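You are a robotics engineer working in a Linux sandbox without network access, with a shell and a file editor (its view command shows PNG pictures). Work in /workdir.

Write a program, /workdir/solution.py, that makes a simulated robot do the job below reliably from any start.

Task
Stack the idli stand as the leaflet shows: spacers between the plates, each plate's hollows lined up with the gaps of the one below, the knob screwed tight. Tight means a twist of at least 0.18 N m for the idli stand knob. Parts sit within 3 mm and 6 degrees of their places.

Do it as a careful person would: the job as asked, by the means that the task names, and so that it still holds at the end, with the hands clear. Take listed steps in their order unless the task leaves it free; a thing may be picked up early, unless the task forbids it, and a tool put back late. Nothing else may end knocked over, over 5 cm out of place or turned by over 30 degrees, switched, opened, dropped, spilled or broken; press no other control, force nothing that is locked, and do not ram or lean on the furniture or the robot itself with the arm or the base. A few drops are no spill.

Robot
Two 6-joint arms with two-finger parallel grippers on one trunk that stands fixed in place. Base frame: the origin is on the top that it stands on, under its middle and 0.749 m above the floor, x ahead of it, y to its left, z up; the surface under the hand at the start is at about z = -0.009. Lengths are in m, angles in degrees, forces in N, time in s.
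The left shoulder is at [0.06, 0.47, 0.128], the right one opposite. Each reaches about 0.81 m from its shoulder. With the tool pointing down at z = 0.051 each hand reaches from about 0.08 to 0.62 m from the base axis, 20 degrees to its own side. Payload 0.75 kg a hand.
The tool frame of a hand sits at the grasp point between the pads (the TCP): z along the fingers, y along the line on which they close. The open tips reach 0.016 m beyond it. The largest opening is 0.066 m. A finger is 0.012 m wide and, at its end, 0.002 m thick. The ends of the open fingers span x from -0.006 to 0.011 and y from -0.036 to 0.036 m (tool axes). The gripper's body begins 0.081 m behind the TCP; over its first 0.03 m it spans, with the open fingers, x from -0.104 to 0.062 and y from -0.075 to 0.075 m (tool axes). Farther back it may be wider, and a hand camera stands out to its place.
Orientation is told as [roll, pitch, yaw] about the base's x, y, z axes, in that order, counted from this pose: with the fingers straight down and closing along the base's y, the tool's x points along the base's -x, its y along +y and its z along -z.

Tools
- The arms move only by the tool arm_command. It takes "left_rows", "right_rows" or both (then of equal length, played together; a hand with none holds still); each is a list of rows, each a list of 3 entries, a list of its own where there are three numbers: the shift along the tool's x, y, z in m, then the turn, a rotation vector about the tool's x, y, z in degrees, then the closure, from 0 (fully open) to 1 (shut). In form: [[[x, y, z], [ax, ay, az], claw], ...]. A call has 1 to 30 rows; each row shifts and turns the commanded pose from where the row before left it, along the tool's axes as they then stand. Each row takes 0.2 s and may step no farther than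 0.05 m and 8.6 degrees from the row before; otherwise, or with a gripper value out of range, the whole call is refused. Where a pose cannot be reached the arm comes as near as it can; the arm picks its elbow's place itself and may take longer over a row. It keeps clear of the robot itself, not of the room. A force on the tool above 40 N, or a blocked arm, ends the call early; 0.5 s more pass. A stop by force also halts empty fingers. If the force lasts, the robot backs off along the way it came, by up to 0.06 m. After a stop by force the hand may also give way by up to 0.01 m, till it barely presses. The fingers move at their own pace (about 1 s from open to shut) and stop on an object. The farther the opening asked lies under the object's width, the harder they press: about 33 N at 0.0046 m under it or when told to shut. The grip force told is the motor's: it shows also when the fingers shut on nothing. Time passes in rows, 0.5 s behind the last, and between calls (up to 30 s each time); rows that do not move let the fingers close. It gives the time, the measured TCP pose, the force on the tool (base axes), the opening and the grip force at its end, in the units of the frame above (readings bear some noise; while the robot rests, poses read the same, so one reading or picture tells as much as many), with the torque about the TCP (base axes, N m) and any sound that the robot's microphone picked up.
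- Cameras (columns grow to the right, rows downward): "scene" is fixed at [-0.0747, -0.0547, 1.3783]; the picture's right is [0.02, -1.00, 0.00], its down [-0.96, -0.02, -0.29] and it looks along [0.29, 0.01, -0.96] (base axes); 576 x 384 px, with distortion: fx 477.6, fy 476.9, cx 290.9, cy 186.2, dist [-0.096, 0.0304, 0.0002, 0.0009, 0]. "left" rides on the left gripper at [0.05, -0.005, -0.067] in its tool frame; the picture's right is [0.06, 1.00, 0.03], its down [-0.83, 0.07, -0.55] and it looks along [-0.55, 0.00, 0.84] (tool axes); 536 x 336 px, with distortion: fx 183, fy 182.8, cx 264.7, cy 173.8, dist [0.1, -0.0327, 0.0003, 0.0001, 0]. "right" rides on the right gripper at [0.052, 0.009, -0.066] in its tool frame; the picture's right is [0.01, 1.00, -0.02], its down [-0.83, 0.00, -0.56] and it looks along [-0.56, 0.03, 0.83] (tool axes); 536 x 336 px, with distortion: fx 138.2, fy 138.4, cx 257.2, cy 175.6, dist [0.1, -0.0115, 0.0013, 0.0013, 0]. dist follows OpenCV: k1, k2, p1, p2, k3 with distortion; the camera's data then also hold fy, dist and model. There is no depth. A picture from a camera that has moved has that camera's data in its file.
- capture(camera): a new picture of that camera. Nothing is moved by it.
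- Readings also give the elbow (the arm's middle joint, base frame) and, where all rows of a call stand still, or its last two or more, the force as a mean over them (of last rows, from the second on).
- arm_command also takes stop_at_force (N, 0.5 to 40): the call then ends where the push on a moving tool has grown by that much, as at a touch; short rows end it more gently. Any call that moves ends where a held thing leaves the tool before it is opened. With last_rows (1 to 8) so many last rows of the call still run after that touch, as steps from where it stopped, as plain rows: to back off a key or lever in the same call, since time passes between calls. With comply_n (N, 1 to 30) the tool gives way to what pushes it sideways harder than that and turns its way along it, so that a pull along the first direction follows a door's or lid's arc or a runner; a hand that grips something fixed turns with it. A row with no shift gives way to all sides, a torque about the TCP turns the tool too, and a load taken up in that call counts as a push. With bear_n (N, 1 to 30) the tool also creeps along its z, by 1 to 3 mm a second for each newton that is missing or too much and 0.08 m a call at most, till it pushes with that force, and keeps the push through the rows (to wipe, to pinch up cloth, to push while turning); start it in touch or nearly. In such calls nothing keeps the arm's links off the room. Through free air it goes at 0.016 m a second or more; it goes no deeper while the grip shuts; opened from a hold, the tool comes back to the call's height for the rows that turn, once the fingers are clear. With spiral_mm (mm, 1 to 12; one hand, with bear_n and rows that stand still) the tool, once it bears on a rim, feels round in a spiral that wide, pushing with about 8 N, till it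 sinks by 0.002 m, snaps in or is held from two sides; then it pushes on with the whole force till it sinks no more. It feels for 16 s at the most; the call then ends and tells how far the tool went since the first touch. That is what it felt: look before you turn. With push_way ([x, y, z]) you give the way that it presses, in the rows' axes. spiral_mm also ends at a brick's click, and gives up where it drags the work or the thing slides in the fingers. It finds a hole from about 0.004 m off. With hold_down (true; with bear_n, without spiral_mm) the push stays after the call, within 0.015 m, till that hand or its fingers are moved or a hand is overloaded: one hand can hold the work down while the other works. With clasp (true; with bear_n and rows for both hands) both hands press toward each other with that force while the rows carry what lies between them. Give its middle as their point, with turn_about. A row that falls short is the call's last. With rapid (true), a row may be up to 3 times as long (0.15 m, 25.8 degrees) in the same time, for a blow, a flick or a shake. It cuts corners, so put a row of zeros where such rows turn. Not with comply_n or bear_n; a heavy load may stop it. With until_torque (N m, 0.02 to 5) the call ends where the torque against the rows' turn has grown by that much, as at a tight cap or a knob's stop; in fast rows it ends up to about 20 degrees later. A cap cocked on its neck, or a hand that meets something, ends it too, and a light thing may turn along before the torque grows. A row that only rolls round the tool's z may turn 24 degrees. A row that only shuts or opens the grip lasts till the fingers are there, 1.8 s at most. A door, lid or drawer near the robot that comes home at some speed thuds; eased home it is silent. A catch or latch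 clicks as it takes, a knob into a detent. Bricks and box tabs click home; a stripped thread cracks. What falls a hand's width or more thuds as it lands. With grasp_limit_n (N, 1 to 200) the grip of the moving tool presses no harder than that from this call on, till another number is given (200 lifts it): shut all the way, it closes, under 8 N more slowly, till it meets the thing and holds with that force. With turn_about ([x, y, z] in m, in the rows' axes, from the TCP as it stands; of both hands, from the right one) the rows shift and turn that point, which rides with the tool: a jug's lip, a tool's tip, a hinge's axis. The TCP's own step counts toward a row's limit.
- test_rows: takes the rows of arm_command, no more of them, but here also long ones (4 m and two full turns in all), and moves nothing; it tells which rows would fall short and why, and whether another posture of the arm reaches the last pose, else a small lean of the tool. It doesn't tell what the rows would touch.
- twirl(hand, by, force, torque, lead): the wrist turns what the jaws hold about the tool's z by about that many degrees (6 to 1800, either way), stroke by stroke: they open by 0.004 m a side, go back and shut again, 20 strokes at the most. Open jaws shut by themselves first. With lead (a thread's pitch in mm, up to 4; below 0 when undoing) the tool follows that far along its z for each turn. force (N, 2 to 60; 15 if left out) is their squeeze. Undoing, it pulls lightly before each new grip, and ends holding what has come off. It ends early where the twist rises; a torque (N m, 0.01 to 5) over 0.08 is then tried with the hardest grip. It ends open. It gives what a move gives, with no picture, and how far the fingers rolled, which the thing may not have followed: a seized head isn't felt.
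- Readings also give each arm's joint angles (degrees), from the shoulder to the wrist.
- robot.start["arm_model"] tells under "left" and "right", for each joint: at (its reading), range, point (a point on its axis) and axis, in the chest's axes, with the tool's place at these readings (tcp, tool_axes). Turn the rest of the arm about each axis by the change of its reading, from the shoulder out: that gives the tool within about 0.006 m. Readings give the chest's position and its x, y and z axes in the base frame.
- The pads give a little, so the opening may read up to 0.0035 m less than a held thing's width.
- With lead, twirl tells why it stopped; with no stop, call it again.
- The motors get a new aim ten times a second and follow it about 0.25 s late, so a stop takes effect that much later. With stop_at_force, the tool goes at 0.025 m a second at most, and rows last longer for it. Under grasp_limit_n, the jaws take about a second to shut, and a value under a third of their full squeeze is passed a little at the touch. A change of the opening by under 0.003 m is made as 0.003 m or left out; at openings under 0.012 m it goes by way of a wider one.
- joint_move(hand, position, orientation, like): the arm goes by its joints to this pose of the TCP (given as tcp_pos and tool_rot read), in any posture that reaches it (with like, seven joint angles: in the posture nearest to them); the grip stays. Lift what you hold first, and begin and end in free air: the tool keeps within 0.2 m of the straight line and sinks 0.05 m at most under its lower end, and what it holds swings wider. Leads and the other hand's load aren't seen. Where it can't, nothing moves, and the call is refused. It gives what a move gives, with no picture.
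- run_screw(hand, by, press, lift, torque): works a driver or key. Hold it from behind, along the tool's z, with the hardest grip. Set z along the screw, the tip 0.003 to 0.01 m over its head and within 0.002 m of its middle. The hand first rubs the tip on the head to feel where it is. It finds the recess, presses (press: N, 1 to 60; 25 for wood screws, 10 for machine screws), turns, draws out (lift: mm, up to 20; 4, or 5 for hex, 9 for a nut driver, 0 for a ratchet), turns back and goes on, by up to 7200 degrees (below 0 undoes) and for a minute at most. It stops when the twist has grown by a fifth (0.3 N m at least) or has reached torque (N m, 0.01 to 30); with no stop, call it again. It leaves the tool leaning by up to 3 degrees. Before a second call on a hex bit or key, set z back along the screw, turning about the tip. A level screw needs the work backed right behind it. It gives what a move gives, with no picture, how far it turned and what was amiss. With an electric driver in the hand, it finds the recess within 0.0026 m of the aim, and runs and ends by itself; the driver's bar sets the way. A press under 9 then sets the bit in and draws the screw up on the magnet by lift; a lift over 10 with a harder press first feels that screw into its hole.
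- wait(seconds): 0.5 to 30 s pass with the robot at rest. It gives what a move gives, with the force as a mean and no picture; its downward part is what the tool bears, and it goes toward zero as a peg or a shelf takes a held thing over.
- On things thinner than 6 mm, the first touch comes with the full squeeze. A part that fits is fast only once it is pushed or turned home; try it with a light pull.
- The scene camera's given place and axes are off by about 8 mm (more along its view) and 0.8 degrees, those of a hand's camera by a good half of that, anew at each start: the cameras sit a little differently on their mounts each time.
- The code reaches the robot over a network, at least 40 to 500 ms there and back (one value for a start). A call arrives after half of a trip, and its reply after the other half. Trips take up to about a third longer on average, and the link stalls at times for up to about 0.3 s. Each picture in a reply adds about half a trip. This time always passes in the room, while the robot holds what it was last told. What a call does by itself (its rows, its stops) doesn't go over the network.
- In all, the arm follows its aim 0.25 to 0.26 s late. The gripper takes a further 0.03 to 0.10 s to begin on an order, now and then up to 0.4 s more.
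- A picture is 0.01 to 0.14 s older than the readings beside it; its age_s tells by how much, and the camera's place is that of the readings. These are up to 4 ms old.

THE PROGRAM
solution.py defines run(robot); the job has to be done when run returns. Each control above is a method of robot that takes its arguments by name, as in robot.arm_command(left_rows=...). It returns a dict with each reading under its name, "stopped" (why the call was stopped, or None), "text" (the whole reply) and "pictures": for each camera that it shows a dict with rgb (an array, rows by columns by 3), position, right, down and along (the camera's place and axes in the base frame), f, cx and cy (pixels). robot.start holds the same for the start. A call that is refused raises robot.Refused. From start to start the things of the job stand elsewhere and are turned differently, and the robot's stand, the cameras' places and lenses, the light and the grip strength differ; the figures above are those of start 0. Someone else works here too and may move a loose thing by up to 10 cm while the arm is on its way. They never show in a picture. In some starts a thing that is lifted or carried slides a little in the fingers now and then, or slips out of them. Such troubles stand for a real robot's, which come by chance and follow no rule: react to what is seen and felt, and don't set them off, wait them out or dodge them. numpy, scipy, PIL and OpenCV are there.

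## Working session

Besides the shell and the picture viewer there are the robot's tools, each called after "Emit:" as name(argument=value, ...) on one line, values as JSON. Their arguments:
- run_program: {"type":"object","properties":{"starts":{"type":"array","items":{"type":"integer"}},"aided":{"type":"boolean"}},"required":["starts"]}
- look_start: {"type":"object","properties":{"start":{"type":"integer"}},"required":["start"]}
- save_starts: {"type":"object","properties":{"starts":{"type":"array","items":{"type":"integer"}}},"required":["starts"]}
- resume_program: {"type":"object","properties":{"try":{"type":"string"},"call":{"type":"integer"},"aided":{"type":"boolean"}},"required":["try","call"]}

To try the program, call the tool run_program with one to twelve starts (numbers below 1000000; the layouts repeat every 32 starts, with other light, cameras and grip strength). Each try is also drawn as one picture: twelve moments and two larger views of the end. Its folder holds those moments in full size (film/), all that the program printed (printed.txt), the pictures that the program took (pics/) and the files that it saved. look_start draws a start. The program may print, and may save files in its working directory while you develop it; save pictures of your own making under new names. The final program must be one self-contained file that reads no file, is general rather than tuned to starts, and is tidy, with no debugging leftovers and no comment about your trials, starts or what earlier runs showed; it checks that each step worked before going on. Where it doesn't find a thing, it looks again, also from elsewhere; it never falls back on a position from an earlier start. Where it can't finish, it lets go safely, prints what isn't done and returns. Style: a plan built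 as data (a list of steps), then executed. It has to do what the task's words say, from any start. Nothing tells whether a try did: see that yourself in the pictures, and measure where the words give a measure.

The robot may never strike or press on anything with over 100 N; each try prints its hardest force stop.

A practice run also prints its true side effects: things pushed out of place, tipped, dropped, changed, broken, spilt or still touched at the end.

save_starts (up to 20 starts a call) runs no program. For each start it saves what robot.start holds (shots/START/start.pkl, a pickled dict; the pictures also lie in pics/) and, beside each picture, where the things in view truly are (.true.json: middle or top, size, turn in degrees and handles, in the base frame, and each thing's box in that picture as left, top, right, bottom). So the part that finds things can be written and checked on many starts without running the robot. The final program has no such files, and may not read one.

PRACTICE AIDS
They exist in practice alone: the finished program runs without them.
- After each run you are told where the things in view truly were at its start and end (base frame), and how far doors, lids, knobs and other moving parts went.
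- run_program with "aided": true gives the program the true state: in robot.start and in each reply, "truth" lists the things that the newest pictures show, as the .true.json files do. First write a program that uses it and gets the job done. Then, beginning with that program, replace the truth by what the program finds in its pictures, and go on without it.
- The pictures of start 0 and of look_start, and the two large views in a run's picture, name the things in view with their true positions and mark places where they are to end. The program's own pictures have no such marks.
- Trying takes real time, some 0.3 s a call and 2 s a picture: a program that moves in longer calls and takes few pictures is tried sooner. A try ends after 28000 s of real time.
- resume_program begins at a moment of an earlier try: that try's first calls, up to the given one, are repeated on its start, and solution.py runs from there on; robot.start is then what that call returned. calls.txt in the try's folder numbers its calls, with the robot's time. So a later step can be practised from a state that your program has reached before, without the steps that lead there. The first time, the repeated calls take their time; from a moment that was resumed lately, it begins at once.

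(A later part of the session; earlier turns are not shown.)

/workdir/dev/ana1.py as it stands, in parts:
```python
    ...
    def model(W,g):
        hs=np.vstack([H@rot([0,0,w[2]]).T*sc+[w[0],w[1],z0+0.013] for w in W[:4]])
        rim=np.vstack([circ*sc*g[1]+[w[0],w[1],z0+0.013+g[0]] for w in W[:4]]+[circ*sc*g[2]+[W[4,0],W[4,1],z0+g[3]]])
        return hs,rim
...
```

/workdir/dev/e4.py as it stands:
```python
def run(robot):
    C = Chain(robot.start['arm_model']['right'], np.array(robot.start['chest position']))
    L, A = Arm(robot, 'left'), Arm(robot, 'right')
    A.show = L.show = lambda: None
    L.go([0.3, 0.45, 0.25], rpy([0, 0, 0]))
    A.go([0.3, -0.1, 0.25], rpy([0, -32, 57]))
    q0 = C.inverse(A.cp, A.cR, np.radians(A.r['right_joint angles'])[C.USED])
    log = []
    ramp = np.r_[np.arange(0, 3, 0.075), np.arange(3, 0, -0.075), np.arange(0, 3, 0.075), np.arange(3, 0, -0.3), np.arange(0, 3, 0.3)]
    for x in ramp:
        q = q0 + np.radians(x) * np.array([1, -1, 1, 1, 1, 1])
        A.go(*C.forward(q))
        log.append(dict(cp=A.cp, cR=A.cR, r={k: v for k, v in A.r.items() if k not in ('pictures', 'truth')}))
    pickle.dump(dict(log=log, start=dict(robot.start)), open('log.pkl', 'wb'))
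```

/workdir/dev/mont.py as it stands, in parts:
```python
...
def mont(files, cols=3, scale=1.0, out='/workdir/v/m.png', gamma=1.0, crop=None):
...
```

```bash
mkdir -p /workdir/src && cd /workdir && cat > src/p1_geom.py <<'EOF'
"""Stack the idli stand: plates and spacers onto the rod, then the knob, screwed tight.

Each hand first calibrates its camera on its own fingers and its joints on the plates.
Parts are then taken by a leaning hand, so that the rod can pass beside the gripper's
body, and are led all the way down the rod. Every step is checked in a picture.
"""
import itertools
from dataclasses import dataclass

import cv2
import numpy as np
from scipy import ndimage
from scipy.optimize import least_squares

# Shapes of the parts at scale 1 (m). The scale itself is measured in each run.
PLATE_R, PLATE_H, SHEET_H = 0.081, 0.0243, 0.013
LIP_R, LIP_H = 0.0012, 0.0008
HUB_R, BORE_R = 0.0106, 0.0053
SPACER_R, SPACER_H = 0.0111, 0.0135
KNOB_R, KNOB_H = 0.0163, 0.025
FOOT_R, FOOT_EDGE_H, SEAT_H = 0.0573, 0.009, 0.027
ROD_R, ROD_H = 0.004, 0.179

# The gripper (m).
FULL_OPENING, TIP = 0.066, 0.016

UP = np.array([0.0, 0.0, 1.0])
DEG = np.pi / 180


class Trouble(Exception):
    """A step did not work out."""


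# ---------------------------------------------------------------- geometry

def rot(vector):
    return cv2.Rodrigues(np.asarray(vector, float))[0]


def rotvec(matrix):
    v = np.array([matrix[2, 1] - matrix[1, 2], matrix[0, 2] - matrix[2, 0], matrix[1, 0] - matrix[0, 1]]) / 2
    sine = np.linalg.norm(v)
    return v * np.arctan2(sine, (np.trace(matrix) - 1) / 2) / max(sine, 1e-12)


def rot_y(a):
    c, s = np.cos(a), np.sin(a)
    return np.array([[c, 0, s], [0, 1, 0], [-s, 0, c]])


def rot_z(a):
    c, s = np.cos(a), np.sin(a)
    return np.array([[c, -s, 0], [s, c, 0], [0, 0, 1]])


def wrap(a, period=2 * np.pi):
    return (a + period / 2) % period - period / 2


def unit(v):
    return v / np.maximum(np.linalg.norm(v, axis=-1, keepdims=True), 1e-12)


def gap(a, b):
    """Level distance between two places."""
    return float(np.hypot(a[0] - b[0], a[1] - b[1]))


def ring(n, radius=1.0, height=0.0):
    a = np.arange(n) * 2 * np.pi / n
    return np.c_[radius * np.cos(a), radius * np.sin(a), np.full(n, height)]


@dataclass
class Pose:
    p: np.ndarray
    R: np.ndarray

    def __matmul__(self, other):
        return Pose(self.p + self.R @ other.p, self.R @ other.R)

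    def __call__(self, points):
        return np.asarray(points) @ self.R.T + self.p

    def inverse(self):
        return Pose(-self.R.T @ self.p, self.R.T)

    def shifted(self, by):
        return Pose(self.p + by, self.R)

    def nudged(self, x):
        """Shifted by x[:3] and turned about its own origin by x[3:6]."""
        return Pose(self.p + x[:3], rot(x[3:6]) @ self.R)

    @property
    def yaw(self):
        return np.arctan2(self.R[1, 0] - self.R[0, 1], self.R[0, 0] + self.R[1, 1])

    @property
    def tilt(self):
        return np.arccos(np.clip(self.R[2, 2], -1, 1))


def upright(xy, z, yaw=0.0):
    return Pose(np.array([xy[0], xy[1], z]), rot_z(yaw))


def tool_pose(xy, z, heading, lean):
    """Fingers down, then swung by `lean` toward the direction `heading`."""
    return Pose(np.array([xy[0], xy[1], z]), rot_z(heading) @ rot_y(np.pi - lean))


def soften(residuals, width):
    """Residuals whose squares grow only slowly beyond `width`."""
    return np.sign(residuals) * width * np.sqrt(np.log1p((residuals / width) ** 2))


def solve(residuals, start, spread, mean=0.0):
    """Least squares under a Gaussian prior; gives the values and their covariance."""
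    spread = np.asarray(spread, float)
    result = least_squares(lambda z: np.r_[residuals(mean + (z - 1) * spread), z - 1],
                           (start - mean) / spread + 1, method='lm', diff_step=1e-5, xtol=1e-5, ftol=1e-5)
    covariance = np.linalg.inv(result.jac.T @ result.jac) * np.outer(spread, spread)
    return mean + (result.x - 1) * spread, covariance


class Chain:
    """Kinematics of one arm: waist, shoulder, elbow and a roll-pitch-roll wrist."""

    def __init__(self, model, chest):
        shoulder, elbow, wrist = np.array(model['point'])[[1, 3, 5]]
        self.shoulder = shoulder + chest
        self.upper = np.linalg.norm(elbow - shoulder)
        self.fore = np.linalg.norm(wrist - elbow)
        self.hand = np.linalg.norm(model['tcp'] - wrist)
        outward = np.cross(model['axis'][1], UP)
        self.crook = np.arctan2((elbow - shoulder) @ outward, (elbow - shoulder)[2]) - model['at'][1] * DEG
        self.low, self.high = np.array(model['range'])[[0, 1, 3, 4, 5, 6]].T * DEG

    def links(self, q):
        """The elbow's and the wrist's frames and the tool's pose."""
        waist = rot_z(q[0])
        elbow = Pose(self.shoulder + self.upper * (waist @ rot_y(q[1] + self.crook))[:, 2],
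                     waist @ rot_y(q[1] + q[2]))
        wrist = Pose(elbow.p + self.fore * elbow.R[:, 2], elbow.R @ rot_z(q[3]))
        R = wrist.R @ rot_y(q[4]) @ rot_z(q[5])
        return elbow, wrist, Pose(wrist.p + self.hand * R[:, 2], R)

    def forward(self, q):
        return self.links(q)[2]

    def inverse(self, pose):
        """Joints for a pose; beyond reach the elbow comes out straight."""
        w = pose.p - self.hand * pose.R[:, 2] - self.shoulder
        bend = np.arccos(np.clip((w @ w - self.upper ** 2 - self.fore ** 2) / (2 * self.upper * self.fore), -1, 1))
        rise = np.arctan2(self.fore * np.sin(bend), self.upper + self.fore * np.cos(bend))
        q = [np.arctan2(w[1], w[0]), np.arctan2(np.hypot(w[0], w[1]), w[2]) - rise - self.crook, bend + self.crook]
        M = (rot_z(q[0]) @ rot_y(q[1] + q[2])).T @ pose.R
        return np.array(q + [np.arctan2(M[1, 2], M[0, 2]), np.arccos(np.clip(M[2, 2], -1, 1)),
                             np.arctan2(M[2, 1], -M[2, 0])])

    def ease(self, q):
        """Angle left to the joints' ends, to a straight elbow and to a straight wrist."""
        return min((q - self.low).min(), (self.high - q).min(), q[2] - self.crook - 12 * DEG, q[4] - 12 * DEG)

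    def levers(self, q):
        """Lever arms of the hand's weight about the six joints."""
        elbow, wrist, tool = self.links(q)
        mass = tool([-0.024, 0.0, -0.09])
        joints = ((self.shoulder, elbow.R[:, 1]), (elbow.p, elbow.R[:, 1]),
                  (wrist.p, wrist.R[:, 2]), (wrist.p, wrist.R[:, 1]))
        return np.array([0] + [a[1] * (mass[0] - p[0]) - a[0] * (mass[1] - p[1]) for p, a in joints] + [0])


EOF
cat > src/p2_view.py <<'EOF'
# ---------------------------------------------------------------- pictures

# One finger in tool axes, y counted from its pad: the outline that the hand camera
# sees near the tip, and corners that enclose all of it.
FINGER_OUTLINE = np.array([[12.6, 18.0, -20], [5.1, 3.3, 16], [5.1, 0.5, 16], [-4.7, 0.5, 16], [-24.2, 5.8, -40]]) / 1000
FINGER_HULL = np.array([[x * side, y, z] for side in (-1, 1) for x, y, z in (
    (5.5, 0, 16), (5.5, 3.5, 16), (18, 3, -20), (15, 18, -20), (31, 6, -56), (31, 30, -56), (24, 6, -85), (24, 30, -85))]) / 1000


def both_fingers(points, opening):
    return [(points + [0, opening / 2, 0]) * [1, side, 1] for side in (-1, 1)]


def sample(image, uv, outside=None):
    mode = dict(mode='nearest') if outside is None else dict(mode='constant', cval=outside)
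    return ndimage.map_coordinates(image, [uv[..., 1], uv[..., 0]], order=1, **mode)


def camera_pose(picture):
    u, _, vt = np.linalg.svd(np.array([picture['right'], picture['down'], picture['along']], float).T)
    return Pose(np.array(picture['position'], float), u @ vt)


@dataclass
class Edges:
    """Edge points found in a picture for some of a model's points."""
    index: np.ndarray
    uv: np.ndarray
    normal: np.ndarray

    def misses(self, uv):
        return ((uv[self.index] - self.uv) * self.normal).sum(1)


class View:
    """A hand camera's picture with the joints at which it was taken."""

    def __init__(self, picture, model, opening):
        self.model, self.opening = model, opening
        self.rgb = np.asarray(picture['rgb'], np.float32)
        self.focal = np.array([picture['f'], picture.get('fy', picture['f'])])
        self.centre = np.array([picture['cx'], picture['cy']])
        self.dist = np.array(picture.get('dist', np.zeros(5)), float)
        r = np.linspace(0, 3, 61)
        self.widest = r[np.argmax(r * self.bulge(r * r))] - 0.05
        self.q = model.chain.inverse(camera_pose(picture) @ model.told_mount.inverse())
        red, green, blue = self.rgb.transpose(2, 0, 1)
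        self.grey = (red + green) / 2
        self.bright = self.rgb.max(2)
        self.steel = self.rgb.min(2)
        self.blue = (blue - red) / (blue + red + 20)
        self.place()

    def place(self):
        """Work out where the camera was, and what the fingers hide, from the calibration."""
        self.tool = self.model.tool(self.q)
        self.pose = self.tool @ self.model.mount()
        hidden = np.zeros(self.grey.shape, np.uint8)
        share = np.linspace(0, 1, 12)[:, None, None, None]
        for corners in both_fingers(FINGER_HULL, self.opening):
            c = self.model.mount().inverse()((share * corners[:, None] + (1 - share) * corners).reshape(-1, 3))
            cv2.fillConvexPoly(hidden, cv2.convexHull(self.pixels(c).astype(np.int32)), 1)
        hidden[[0, -1]] = hidden[:, [0, -1]] = 1
        self.clear = 1 - cv2.dilate(hidden, np.ones((5, 5))).astype(np.float32)

    def bulge(self, r2):
        return 1 + r2 * (self.dist[0] + r2 * (self.dist[1] + r2 * self.dist[4]))

    def pixels(self, c):
        """Pixels of points given in the camera's axes."""
        xy = c[..., :2] / np.maximum(c[..., 2], np.hypot(c[..., 0], c[..., 1]) / self.widest + 1e-9)[..., None]
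        x, y = xy[..., 0], xy[..., 1]
        r2, (p1, p2) = x * x + y * y, self.dist[2:4]
        skew = np.stack([2 * p1 * x * y + p2 * (r2 + 2 * x * x), p1 * (r2 + 2 * y * y) + 2 * p2 * x * y], -1)
        return (xy * self.bulge(r2)[..., None] + skew) * self.focal + self.centre

    def project(self, points):
        return self.pixels((points - self.pose.p) @ self.pose.R)

    def shows(self, points):
        c = (points - self.pose.p) @ self.pose.R
        ahead = c[..., 2] * self.widest > np.hypot(c[..., 0], c[..., 1])
        return ahead & (sample(self.clear, self.pixels(c), 0) > 0.9)

    def flatten(self, pose, half, step):
        """A grid on the xy plane of `pose`: its points, their pixels, and which are in sight."""
        nx, ny = np.round(np.broadcast_to(half, 2) / step).astype(int)
        points = pose(np.mgrid[-nx:nx + 1, -ny:ny + 1, 0:1][..., 0].transpose(1, 2, 0) * step)
        return points, self.project(points), self.shows(points)

    def edges(self, image, uv, normal, reach, least, masked=True):
        """Where `image` falls most steeply along each normal, within `reach` pixels."""
        steps = np.arange(-reach - 1, reach + 1.01, 0.2)
        lines = uv[:, None] + normal[:, None] * steps[:, None]
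        fall = -5 * ndimage.gaussian_filter1d(sample(image, lines), 3, axis=1, order=1, mode='nearest')
        best = fall[:, 5:-5].argmax(1) + 5
        rows = np.arange(len(uv))
        good = (fall[rows, best] > least) & (best > 5) & (best < len(steps) - 6)
        good &= ((lines[rows, best] > 2) & (lines[rows, best] < np.array(image.shape[::-1]) - 3)).all(1)
        if masked:
            good &= sample(self.clear, lines[rows, best], 0) > 0.9
        return Edges(rows[good], lines[rows, best][good], normal[good])

    def circle_edges(self, image, points, reach, least):
        """Edges of a disc, given by points round it, that is brighter than what lies beyond."""
        uv = self.project(points)
        along = np.roll(uv, -1, 0) - np.roll(uv, 1, 0)
        found = self.edges(image, uv, unit(np.c_[-along[:, 1], along[:, 0]]), reach, least)
        keep = self.shows(points)[found.index]
        return Edges(found.index[keep], found.uv[keep], found.normal[keep])


def around(image, radius, n=8):
    """The image as seen `radius` cells away in n directions."""
    size = image.shape[::-1]
    return np.array([cv2.warpAffine(image, np.array([[1, 0, -y], [0, 1, -x]]), size, borderMode=cv2.BORDER_REPLICATE)
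                     for x, y, _ in ring(n, radius)])


def blur(image, sigma):
    return cv2.GaussianBlur(image, (0, 0), sigma)


def peaks(score, least, spacing):
    """Cells where the score has a local top, best first."""
    cells = np.argwhere((score > least) & (score == ndimage.maximum_filter(score, spacing)))
    return cells[np.argsort(-score[tuple(cells.T)])]


def finger_outline(opening):
    """Points on both fingers' outlines, and a neighbour of each along the outline."""
    points, neighbours = [], []
    for side, corners in zip((1, -1), both_fingers(FINGER_OUTLINE, opening)):
        for a, b, n in ((0, 1, 20), (2, 3, 6), (3, 4, 20)):
            share = np.linspace(0, 1, n + 2)[1:-1, None]
            points.append(corners[a] + share * (corners[b] - corners[a]))
            neighbours.append(points[-1] + 0.01 * side * (corners[b] - corners[a]))
    return np.vstack(points), np.vstack(neighbours)


def fit_mount(views, told):
    """How the camera truly sits on the hand, from the fingers' outlines in its pictures."""
    outlines = [finger_outline(view.opening) for view in views]

    def drawn(x):
        to_camera = told.nudged(x).inverse()
        for view, (points, neighbours) in zip(views, outlines):
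            uv = view.pixels(to_camera(points))
            along = unit(view.pixels(to_camera(neighbours)) - uv)
            yield view, uv, np.c_[-along[:, 1], along[:, 0]]

    shifts = np.mgrid[-16:17:2, -16:17:2, -16:17:2].reshape(3, -1).T / 1000
    score = -20 * (shifts ** 2).sum(1)
    for (view, _, inward), (points, _) in zip(drawn(np.zeros(6)), outlines):
        uv = view.pixels((points - told.p - shifts[:, None]) @ told.R)
        light = np.log(np.clip(blur(view.bright, 1.2), 20, 130))
        score += np.clip(sample(light, uv - 3 * inward) - sample(light, uv + 3 * inward), -0.5, 0.5).mean(1)
    x = np.r_[shifts[score.argmax()], 0, 0, 0]
    for reach in (6, 4, 2, 2):
        found = [view.edges(view.bright, uv, inward, reach, 5) for view, uv, inward in drawn(x)]

        def misses(x):
            return np.concatenate([edges.misses(uv) for edges, (_, uv, _) in zip(found, drawn(x))])

        x, covariance = solve(lambda x: soften(misses(x), reach / 5) / 0.8, x, [0.005] * 3 + [0.007] * 3)
    if (np.abs(misses(x)) < 0.8).sum() < 0.5 * sum(len(points) for points, _ in outlines):
        raise Trouble('the fingers do not show clearly in the hand camera')
    return x, covariance


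EOF
cat > src/p3_plate.py <<'EOF'
# ---------------------------------------------------------------- plates

# A plate's frame sits in the middle of its sheet; its x and y run through the gaps.
STEAM_HOLES = PLATE_R * np.vstack([np.array([[0.7346, 0, 0], [0.8476, 0.097, 0], [0.8476, -0.097, 0]]) @ rot_z(k * np.pi / 2).T
                                   for k in range(4)])
LIP = ring(72, PLATE_R - LIP_R, LIP_H)


@dataclass
class PlateSighting:
    """What one picture shows of one plate."""
    view: View
    holes: np.ndarray
    hole_uv: np.ndarray
    rim: Edges
    pose: Pose = None
    covariance: np.ndarray = None

    def misses(self, seen, scale):
        """Pixel errors of the holes and of the rim for a plate posed `seen` in the camera's axes."""
        holes = self.view.pixels(seen(STEAM_HOLES[self.holes] * scale)) - self.hole_uv
        lip = seen(LIP * scale)
        outward = unit(np.cross(lip, np.cross(seen.R[:, 2], lip - seen.p)))
        return holes, self.rim.misses(self.view.pixels(lip + LIP_R * outward))

    def residuals(self, seen, scale, width=0.5):
        holes, rim = self.misses(seen, scale)
        return np.r_[soften(holes.ravel(), width) / 0.25, soften(rim, width) / 0.8]


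def dark_spots(view, pose, half, step=0.001):
    """Places on the xy plane of `pose` that look like steam holes."""
    points, uv, seen = view.flatten(pose, half, step)
    light = np.log(sample(view.grey, uv) + 15)
    fine = blur(light, 0.001 / step)
    depth = around(fine, 0.0052 / step).min(0) - fine
    bowl = blur(light, 0.003 / step) - blur(light, 0.0015 / step)
    seen = ndimage.minimum_filter(seen, int(0.006 / step), mode='constant')
    cells = peaks(bowl, 0.01, 5)
    cells = cells[(seen & (depth > 0.09))[tuple(cells.T)]][:150]
    spots = []
    for i, j in cells:
        offset = [(a - c) / (2 * (a - 2 * b + c) - 1e-9) for a, b, c in (bowl[i - 1:i + 2, j], bowl[i, j - 1:j + 2])]
        spots.append(points[i, j] + pose.R[:, :2] @ offset * step)
    return np.array(spots).reshape(-1, 3)


def plate_guesses(spots, pose, scale, tolerance=0.005):
    """Plate poses on the xy plane of `pose` that explain many of the spots, best first."""
    flat = pose.inverse()(spots) @ [1, 1j, 0]
    pattern = STEAM_HOLES @ [scale, 1j * scale, 0]
    apart = np.abs(flat[:, None] - flat)
    guesses = []
    for a, b in np.argwhere(np.abs(apart - abs(pattern[1] - pattern[2])) < 0.004):
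        turn = (flat[a] - flat[b]) / apart[a, b] / 1j
        middle = (flat[a] + flat[b]) / 2
        if np.abs(flat - (middle + turn * (pattern[0] - pattern[1].real))).min() > 0.004:
            continue
        turns = turn * np.exp(1j * DEG * np.arange(-14, 15, 2))
        centres = middle - turns * pattern[1].real
        misses = np.abs((centres[:, None] + turns[:, None] * pattern)[..., None] - flat).min(2)
        votes = (1 / (1 + (misses / tolerance) ** 4)).sum(1)
        best = votes.argmax()
        guesses.append((votes[best], centres[best], turns[best]))
    kept = []
    for votes, centre, turn in sorted(guesses, key=lambda guess: -guess[0]):
        if votes > 3.8 and all(abs(centre - other) > 0.03 for other, _ in kept):
            kept.append((centre, turn))
    return [pose @ upright([centre.real, centre.imag], 0, np.angle(turn)) for centre, turn in kept]


def fit_plate(view, guess, scale, slack=1.0):
    """Fit a plate near `guess`; None if the picture does not bear it out."""
    x = np.zeros(6)
    spread = [0.02, 0.02, 0.004 * slack, 0.02 * slack, 0.02 * slack, 0.2]
    to_camera = view.pose.inverse()
    per_metre = view.focal[0] / np.linalg.norm(guess.p - view.pose.p)
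    for tolerance in (0.007, 0.004, 0.0025):
        pose = guess.nudged(x)
        spots = dark_spots(view, pose, 0.085)
        if len(spots) < 3:
            return None
        apart = np.linalg.norm(pose(STEAM_HOLES * scale)[:, None] - spots, axis=2)
        holes = np.flatnonzero(apart.min(1) < tolerance)
        rim = view.circle_edges(view.steel, pose(ring(72, PLATE_R, LIP_H) * scale), max(2.0, tolerance * per_metre), 8)
        sighting = PlateSighting(view, holes, view.project(spots[apart.argmin(1)[holes]]), rim)
        width = max(0.5, tolerance * per_metre / 8)
        x, sighting.covariance = solve(lambda x: sighting.residuals(to_camera @ guess.nudged(x), scale, width), x, spread)
    sighting.pose = guess.nudged(x)
    hole_misses, rim_misses = sighting.misses(to_camera @ sighting.pose, scale)
    good_holes, good_rim = (np.linalg.norm(hole_misses, axis=1) < 1.5).sum(), (np.abs(rim_misses) < 1.2).sum()
    return sighting if good_holes >= 4 and good_rim >= 12 and good_holes + good_rim / 6 >= 8 else None


def find_plates(view, plane, half, scale, slack=1.0):
    """All plates that lie about on the xy plane of `plane`, within `half` of its origin."""
    found = []
    for guess in plate_guesses(dark_spots(view, plane, half), plane, scale)[:6]:
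        if all(gap(guess.p, other.pose.p) > 0.08 for other in found):
            sighting = fit_plate(view, guess, scale, slack)
            if sighting:
                found.append(sighting)
    return found


class Model:
    """Where one arm's tool and camera truly are, learnt from the plates it has seen.

    Its numbers: joint offsets (0:6), give of the joints under the hand's weight (6:12),
    tilt of the stand (12:14), the camera's mount (14:20), the board's height and the parts' scale.
    """
    SPREAD = np.array([1e-5, 0.02, 0.02, 0.04, 0.04, 0.04] + [1e-5, 0.02, 0.02, 0.05, 0.05, 1e-5] + [0.012] * 2
                      + [0.05] * 6 + [0.01, 0.03])
    MEAN = np.array([0.0] * 9 + [-0.03, -0.03] + [0.0] * 9 + [0.008, 1.0])

    def __init__(self, chain, told_mount):
        self.chain, self.told_mount = chain, told_mount
        self.x = self.MEAN.copy()
        self.set_mount(np.zeros(6), np.eye(6) * 0.006 ** 2)
        self.tracks = []

    floor = property(lambda self: self.x[20])
    scale = property(lambda self: self.x[21])

    def set_mount(self, mount, covariance):
        self.x[14:20] = self.finger_mount = mount
        self.finger_weight = np.linalg.inv(np.linalg.cholesky(covariance + np.diag([0.0003] * 3 + [0.001] * 3) ** 2))

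    def stand(self, x):
        R = rot([x[12], x[13], 0.0])
        return Pose(self.chain.shoulder - R @ self.chain.shoulder, R)

    def mount(self, x=None):
        return self.told_mount.nudged((self.x if x is None else x)[14:20])

    def tool(self, q, x=None):
        x = self.x if x is None else x
        return self.stand(x) @ self.chain.forward(q + x[:6] + x[6:12] * self.chain.levers(q))

    def joints(self, pose):
        q = self.chain.inverse(self.stand(self.x).inverse() @ pose) - self.x[:6]
        return q - self.x[6:12] * self.chain.levers(q)

    def learn(self, sightings):
        """Take in plates seen lying on the board, and fit the model anew."""
        for sighting in sightings:
            pose = sighting.pose
            for track in self.tracks:
                x, y, yaw = track['place']
                if gap(pose.p, (x, y)) < 0.025 and abs(wrap(pose.yaw - yaw, np.pi / 2)) < 8 * DEG:
                    track['seen'].append((sighting, np.round((pose.yaw - yaw) / (np.pi / 2)) * np.pi / 2))
                    break
            else:
                self.tracks.append(dict(place=np.r_[pose.p[:2], pose.yaw], seen=[(sighting, 0.0)]))
        n = len(self.x)
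        places = np.concatenate([track['place'] for track in self.tracks])

        def residuals(z):
            mount, to_camera = self.mount(z), {}
            out = [self.finger_weight @ (z[14:20] - self.finger_mount)]
            for track, place in zip(self.tracks, z[n:].reshape(-1, 3)):
                for sighting, quarter in track['seen']:
                    view = sighting.view
                    if view not in to_camera:
                        to_camera[view] = (self.tool(view.q, z) @ mount).inverse()
                    plate = upright(place, z[20] + SHEET_H * z[21], place[2] + quarter)
                    out.append(sighting.residuals(to_camera[view] @ plate, z[21], 1.0))
            return np.concatenate(out)

        z, _ = solve(residuals, np.r_[self.x, places], np.r_[self.SPREAD, np.full(len(places), 0.3)], np.r_[self.MEAN, places])
        self.x = z[:n]
        self.rms = np.sqrt(np.mean(residuals(z) ** 2))
        for track, place in zip(self.tracks, z[n:].reshape(-1, 3)):
            track['place'] = place


def read_pose(reply, side):
    roll, pitch, yaw = np.array(reply[side + '_tool_rot']) * DEG
    return Pose(np.array(reply[side + '_tcp_pos'], float), rot_z(yaw) @ rot_y(pitch) @ rot([roll, 0, 0]) @ rot_y(np.pi))


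EOF
cat > dev/load.py <<'EOF'
import glob, pickle, sys, time, json
sys.path.insert(0, '/workdir/dev')
from mont import mont
for _f in sorted(glob.glob('/workdir/src/p*.py')): exec(compile(open(_f).read(), _f, 'exec'))
np.set_printoptions(precision=4, suppress=True, linewidth=200)
def model_of(start, h):
    return Model(Chain(start['arm_model'][h], np.array(start['chest position'])), read_pose(start, h).inverse() @ camera_pose(start['pictures'][h]))
EOF
cat > /tmp/t.py <<'EOF'
exec(open('/workdir/dev/load.py').read())
for s in (1,9,14):
    d=pickle.load(open(f'/workdir/runs/006_start{s}/log.pkl','rb')); st=d['start']
    for h in ('left','right'): print(model_of(st,h).chain.inverse(read_pose(st,h))/DEG, st['arm_model'][h]['at'])
    M=model_of(st,'right'); pics=[e['pic'] for e in d['log'] if 'pic' in e]
    t=time.time(); x,c=fit_mount([View(p,M,0.066) for p in pics[:2]],M.told_mount); M.set_mount(x,c); print(x*1000,np.sqrt(np.diag(c))*1000,time.time()-t)
    for k,p in enumerate(pics[:18]):
        t=time.time(); v=View(p,M,0.066)
        S=find_plates(v,upright(v.tool.p,M.floor+SHEET_H*M.scale),0.25,M.scale,4 if k<2 else 1); t1=time.time()-t
        if S: M.learn(S)
        print(k,[(np.round(a.pose.p*1000,1).tolist(),round(a.pose.tilt/DEG,2).item(),round(a.pose.yaw/DEG%90,1).item(),len(a.holes),len(a.rim.index)) for a in S],'%.2f %.4f %.4f %.1fs %.1fs'%(M.rms,M.floor,M.scale,t1,time.time()-t))if s==9 or k==17 else 0
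    print(M.x[:6]/DEG,M.x[6:12],M.x[12:14]/DEG,M.x[14:20]*1000,[t['size'][0]/.771 for t in st['truth'] if 'board' in t['name']])
    pickle.dump(M,open(f'/tmp/M{s}.pkl','wb'))
EOF
python3 /tmp/t.py
```

```text
[-54.8902  32.8106  42.9793  -0.0126 105.5701 -54.4857] [54.88, 32.88, 0.0, 42.84, 0.07, 105.69, 54.45]
[39.1631  1.2988 89.3276  0.0067 90.6541 38.9562] [39.16, 1.37, 0.0, 89.2, 0.01, 90.77, 38.88]Traceback (most recent call last):
  File "/tmp/t.py", line 6, in <module>
    t=time.time(); x,c=fit_mount([View(p,M,0.066) for p in pics[:2]],M.told_mount); M.set_mount(x,c); print(x*1000,np.sqrt(np.diag(c))*1000,time.time()-t)
                       ~~~~~~~~~^^^^^^^^^^^^^^^^^^^^^^^^^^^^^^^^^^^^^^^^^^^^^^^^^^
  File "/workdir/src/p2_view.py", line 167, in fit_mount
    raise Trouble('the fingers do not show clearly in the hand camera')
Trouble: the fingers do not show clearly in the hand camera
```

```bash
cd /workdir && cat > /tmp/t2.py <<'EOF'
exec(open('/workdir/dev/load.py').read())
src=open('/workdir/src/p2_view.py').read().replace("        raise Trouble('the fingers do not show clearly in the hand camera')","        pass\n    global DBG; DBG=(found,list(drawn(x)),(np.abs(misses(x)) < 0.8).sum()/92/len(views),shifts[score.argmax()])")
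exec(src[src.index('def fit_mount'):])
ims=[]
for i in range(32):
  for h in ('left','right'):
    st=pickle.load(open(f'/workdir/shots/{i}/start.pkl','rb')); M=model_of(st,h); v=View(st['pictures'][h],M,0.066)
    x,c=fit_mount([v],M.told_mount)
    if DBG[2]<0.75 or abs(x[:3]).max()>0.01:
        print(i,h,x*1000,DBG[2:])
        im=v.rgb[:,:,::-1].astype(np.uint8).copy()
        M.set_mount(x,c); v.place(); im[cv2.Canny((v.clear*255).astype(np.uint8),50,100)>0]=(0,255,0)
        for u in DBG[1][0][1]: cv2.circle(im,tuple(u.round().astype(int).tolist()),1,(0,0,255),-1)
        ims.append(im)
mont(ims[:6],3)
EOF
python3 /tmp/t2.py | head -20
```

```text
0 left [-5.7105 -1.4952 -0.2775  1.8102  1.9121 -2.3628] (np.float64(0.3804347826086957), array([-0.006, -0.002,  0.   ]))
0 right [ 0.3687  3.3242 -0.6509 -0.547  -0.012  -0.3695] (np.float64(0.08695652173913043), array([-0.004,  0.004,  0.008]))
1 left [-9.0734 -5.3949 -8.019  -0.4883  2.2959  1.1747] (np.float64(0.6086956521739131), array([-0.01 , -0.006, -0.006]))
1 right [-3.9615  3.9943  0.2881  0.1892 -0.3497 -2.1205] (np.float64(0.15217391304347827), array([-0.004,  0.004,  0.   ]))
2 left [-8.9071  2.6427  4.6385 -0.8761  1.5213  0.1163] (np.float64(0.40217391304347827), array([-0.01 ,  0.002,  0.006]))
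2 right [-1.3533 -0.0971 -7.8409  0.4579 -1.7002 -0.1673] (np.float64(0.2826086956521739), array([-0.002,  0.   , -0.004]))
3 left [-3.4763 -3.8566  0.0974  2.3537  0.4687  0.8614] (np.float64(0.31521739130434784), array([-0.004, -0.004,  0.004]))
3 right [-2.9652  3.2289 -7.1351 -1.4137 -1.9357  1.0585] (np.float64(0.3695652173913043), array([-0.004,  0.002, -0.004]))
4 left [-11.1991   3.3337   5.2298   2.2604  -0.2698  -6.2804] (np.float64(0.4891304347826087), array([-0.012,  0.004,  0.006]))
4 right [-9.77    4.0707  3.1563 -0.4632  1.1183 -1.1093] (np.float64(0.45652173913043476), array([-0.01 ,  0.004,  0.002]))
5 left [-3.423   0.3699 -4.1043  2.0451 -0.3789 -3.6708] (np.float64(0.22826086956521738), array([-0.004,  0.   , -0.002]))
5 right [-5.1626 -2.3355 -7.1552 -2.8082 -6.856   6.3649] (np.float64(0.5652173913043478), array([-0.006, -0.004, -0.006]))
6 left [-10.0792  -3.9548   8.0277   2.6398   1.8002  -3.0517] (np.float64(0.4782608695652174), array([-0.01 , -0.004,  0.008]))
6 right [-2.1193 -3.3885 -1.7058  0.5501 -0.4422  0.3837] (np.float64(0.07608695652173914), array([-0.002, -0.002, -0.002]))
7 left [-6.6368 -1.4938  1.3232  3.7683 -0.978  -6.1085] (np.float64(0.3804347826086957), array([-0.006,  0.   ,  0.002]))
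7 right [0. 0. 0. 0. 0. 0.] (np.float64(0.0), array([0., 0., 0.]))
8 left [-3.2218  0.9356 -1.9049 -0.2813 -0.7533  0.1101] (np.float64(0.10869565217391304), array([-0.004,  0.002,  0.   ]))
8 right [-2.91    1.51   -1.0036 -0.1156 -0.5385 -0.4825] (np.float64(0.021739130434782608), array([-0.002,  0.002, -0.002]))
9 left [-7.0054  0.3378 -0.8087 -0.8311  2.7579 -0.9596] (np.float64(0.5), array([-0.008,  0.   ,  0.002]))
9 right [-3.6963 -2.9449 -2.9316 -0.6663 -0.2788  2.2781] (np.float64(0.22826086956521738), array([-0.004, -0.002, -0.002]))
```

View /workdir/v/m.png

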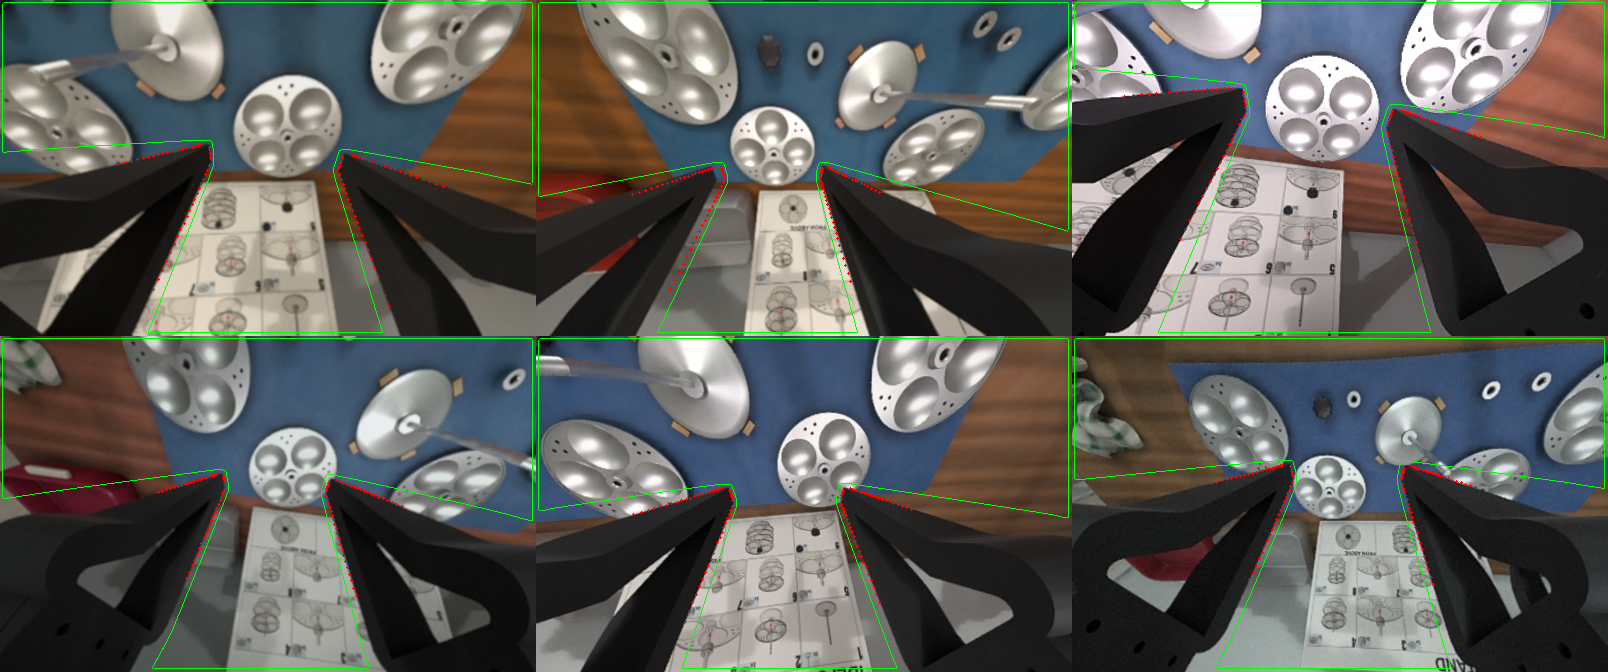

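```bash
cd /workdir && ls && ls src dev && cat src/p1_geom.py
```

```text
dev
pics
runs
shots
solution.py
src
start0
v
dev:
ana1.py
ana2.py
base.py
e1.py
e2.py
e3.py
e4.py
kin.py
load.py
mont.py
poses.pkl
view.py

src:
p1_geom.py
p2_view.py
p3_plate.py
"""Stack the idli stand: plates and spacers onto the rod, then the knob, screwed tight.

Each hand first calibrates its camera on its own fingers and its joints on the plates.
Parts are then taken by a leaning hand, so that the rod can pass beside the gripper's
body, and are led all the way down the rod. Every step is checked in a picture.
"""
import itertools
from dataclasses import dataclass

import cv2
import numpy as np
from scipy import ndimage
from scipy.optimize import least_squares

# Shapes of the parts at scale 1 (m). The scale itself is measured in each run.
PLATE_R, PLATE_H, SHEET_H = 0.081, 0.0243, 0.013
LIP_R, LIP_H = 0.0012, 0.0008
HUB_R, BORE_R = 0.0106, 0.0053
SPACER_R, SPACER_H = 0.0111, 0.0135
KNOB_R, KNOB_H = 0.0163, 0.025
FOOT_R, FOOT_EDGE_H, SEAT_H = 0.0573, 0.009, 0.027
ROD_R, ROD_H = 0.004, 0.179

# The gripper (m).
FULL_OPENING, TIP = 0.066, 0.016

UP = np.array([0.0, 0.0, 1.0])
DEG = np.pi / 180


class Trouble(Exception):
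    """A step did not work out."""


# ---------------------------------------------------------------- geometry

def rot(vector):
    return cv2.Rodrigues(np.asarray(vector, float))[0]


def rotvec(matrix):
    v = np.array([matrix[2, 1] - matrix[1, 2], matrix[0, 2] - matrix[2, 0], matrix[1, 0] - matrix[0, 1]]) / 2
    sine = np.linalg.norm(v)
    return v * np.arctan2(sine, (np.trace(matrix) - 1) / 2) / max(sine, 1e-12)


def rot_y(a):
    c, s = np.cos(a), np.sin(a)
    return np.array([[c, 0, s], [0, 1, 0], [-s, 0, c]])


def rot_z(a):
    c, s = np.cos(a), np.sin(a)
    return np.array([[c, -s, 0], [s, c, 0], [0, 0, 1]])


def wrap(a, period=2 * np.pi):
    return (a + period / 2) % period - period / 2


def unit(v):
    return v / np.maximum(np.linalg.norm(v, axis=-1, keepdims=True), 1e-12)


def gap(a, b):
    """Level distance between two places."""
    return float(np.hypot(a[0] - b[0], a[1] - b[1]))


def ring(n, radius=1.0, height=0.0):
    a = np.arange(n) * 2 * np.pi / n
    return np.c_[radius * np.cos(a), radius * np.sin(a), np.full(n, height)]


@dataclass
class Pose:
    p: np.ndarray
    R: np.ndarray

    def __matmul__(self, other):
        return Pose(self.p + self.R @ other.p, self.R @ other.R)

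    def __call__(self, points):
        return np.asarray(points) @ self.R.T + self.p

    def inverse(self):
        return Pose(-self.R.T @ self.p, self.R.T)

    def shifted(self, by):
        return Pose(self.p + by, self.R)

    def nudged(self, x):
        """Shifted by x[:3] and turned about its own origin by x[3:6]."""
        return Pose(self.p + x[:3], rot(x[3:6]) @ self.R)

    @property
    def yaw(self):
        return np.arctan2(self.R[1, 0] - self.R[0, 1], self.R[0, 0] + self.R[1, 1])

    @property
    def tilt(self):
        return np.arccos(np.clip(self.R[2, 2], -1, 1))


def upright(xy, z, yaw=0.0):
    return Pose(np.array([xy[0], xy[1], z]), rot_z(yaw))


def tool_pose(xy, z, heading, lean):
    """Fingers down, then swung by `lean` toward the direction `heading`."""
    return Pose(np.array([xy[0], xy[1], z]), rot_z(heading) @ rot_y(np.pi - lean))


def soften(residuals, width):
    """Residuals whose squares grow only slowly beyond `width`."""
    return np.sign(residuals) * width * np.sqrt(np.log1p((residuals / width) ** 2))


def solve(residuals, start, spread, mean=0.0):
    """Least squares under a Gaussian prior; gives the values and their covariance."""
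    spread = np.asarray(spread, float)
    result = least_squares(lambda z: np.r_[residuals(mean + (z - 1) * spread), z - 1],
                           (start - mean) / spread + 1, method='lm', diff_step=1e-5, xtol=1e-5, ftol=1e-5)
    covariance = np.linalg.inv(result.jac.T @ result.jac) * np.outer(spread, spread)
    return mean + (result.x - 1) * spread, covariance


class Chain:
    """Kinematics of one arm: waist, shoulder, elbow and a roll-pitch-roll wrist."""

    def __init__(self, model, chest):
        shoulder, elbow, wrist = np.array(model['point'])[[1, 3, 5]]
        self.shoulder = shoulder + chest
        self.upper = np.linalg.norm(elbow - shoulder)
        self.fore = np.linalg.norm(wrist - elbow)
        self.hand = np.linalg.norm(model['tcp'] - wrist)
        outward = np.cross(model['axis'][1], UP)
        self.crook = np.arctan2((elbow - shoulder) @ outward, (elbow - shoulder)[2]) - model['at'][1] * DEG
        self.low, self.high = np.array(model['range'])[[0, 1, 3, 4, 5, 6]].T * DEG

    def links(self, q):
        """The elbow's and the wrist's frames and the tool's pose."""
        waist = rot_z(q[0])
        elbow = Pose(self.shoulder + self.upper * (waist @ rot_y(q[1] + self.crook))[:, 2],
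                     waist @ rot_y(q[1] + q[2]))
        wrist = Pose(elbow.p + self.fore * elbow.R[:, 2], elbow.R @ rot_z(q[3]))
        R = wrist.R @ rot_y(q[4]) @ rot_z(q[5])
        return elbow, wrist, Pose(wrist.p + self.hand * R[:, 2], R)

    def forward(self, q):
        return self.links(q)[2]

    def inverse(self, pose):
        """Joints for a pose; beyond reach the elbow comes out straight."""
        w = pose.p - self.hand * pose.R[:, 2] - self.shoulder
        bend = np.arccos(np.clip((w @ w - self.upper ** 2 - self.fore ** 2) / (2 * self.upper * self.fore), -1, 1))
        rise = np.arctan2(self.fore * np.sin(bend), self.upper + self.fore * np.cos(bend))
        q = [np.arctan2(w[1], w[0]), np.arctan2(np.hypot(w[0], w[1]), w[2]) - rise - self.crook, bend + self.crook]
        M = (rot_z(q[0]) @ rot_y(q[1] + q[2])).T @ pose.R
        return np.array(q + [np.arctan2(M[1, 2], M[0, 2]), np.arccos(np.clip(M[2, 2], -1, 1)),
                             np.arctan2(M[2, 1], -M[2, 0])])

    def ease(self, q):
        """Angle left to the joints' ends, to a straight elbow and to a straight wrist."""
        return min((q - self.low).min(), (self.high - q).min(), q[2] - self.crook - 12 * DEG, q[4] - 12 * DEG)

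    def levers(self, q):
        """Lever arms of the hand's weight about the six joints."""
        elbow, wrist, tool = self.links(q)
        mass = tool([-0.024, 0.0, -0.09])
        joints = ((self.shoulder, elbow.R[:, 1]), (elbow.p, elbow.R[:, 1]),
                  (wrist.p, wrist.R[:, 2]), (wrist.p, wrist.R[:, 1]))
        return np.array([0] + [a[1] * (mass[0] - p[0]) - a[0] * (mass[1] - p[1]) for p, a in joints] + [0])
```

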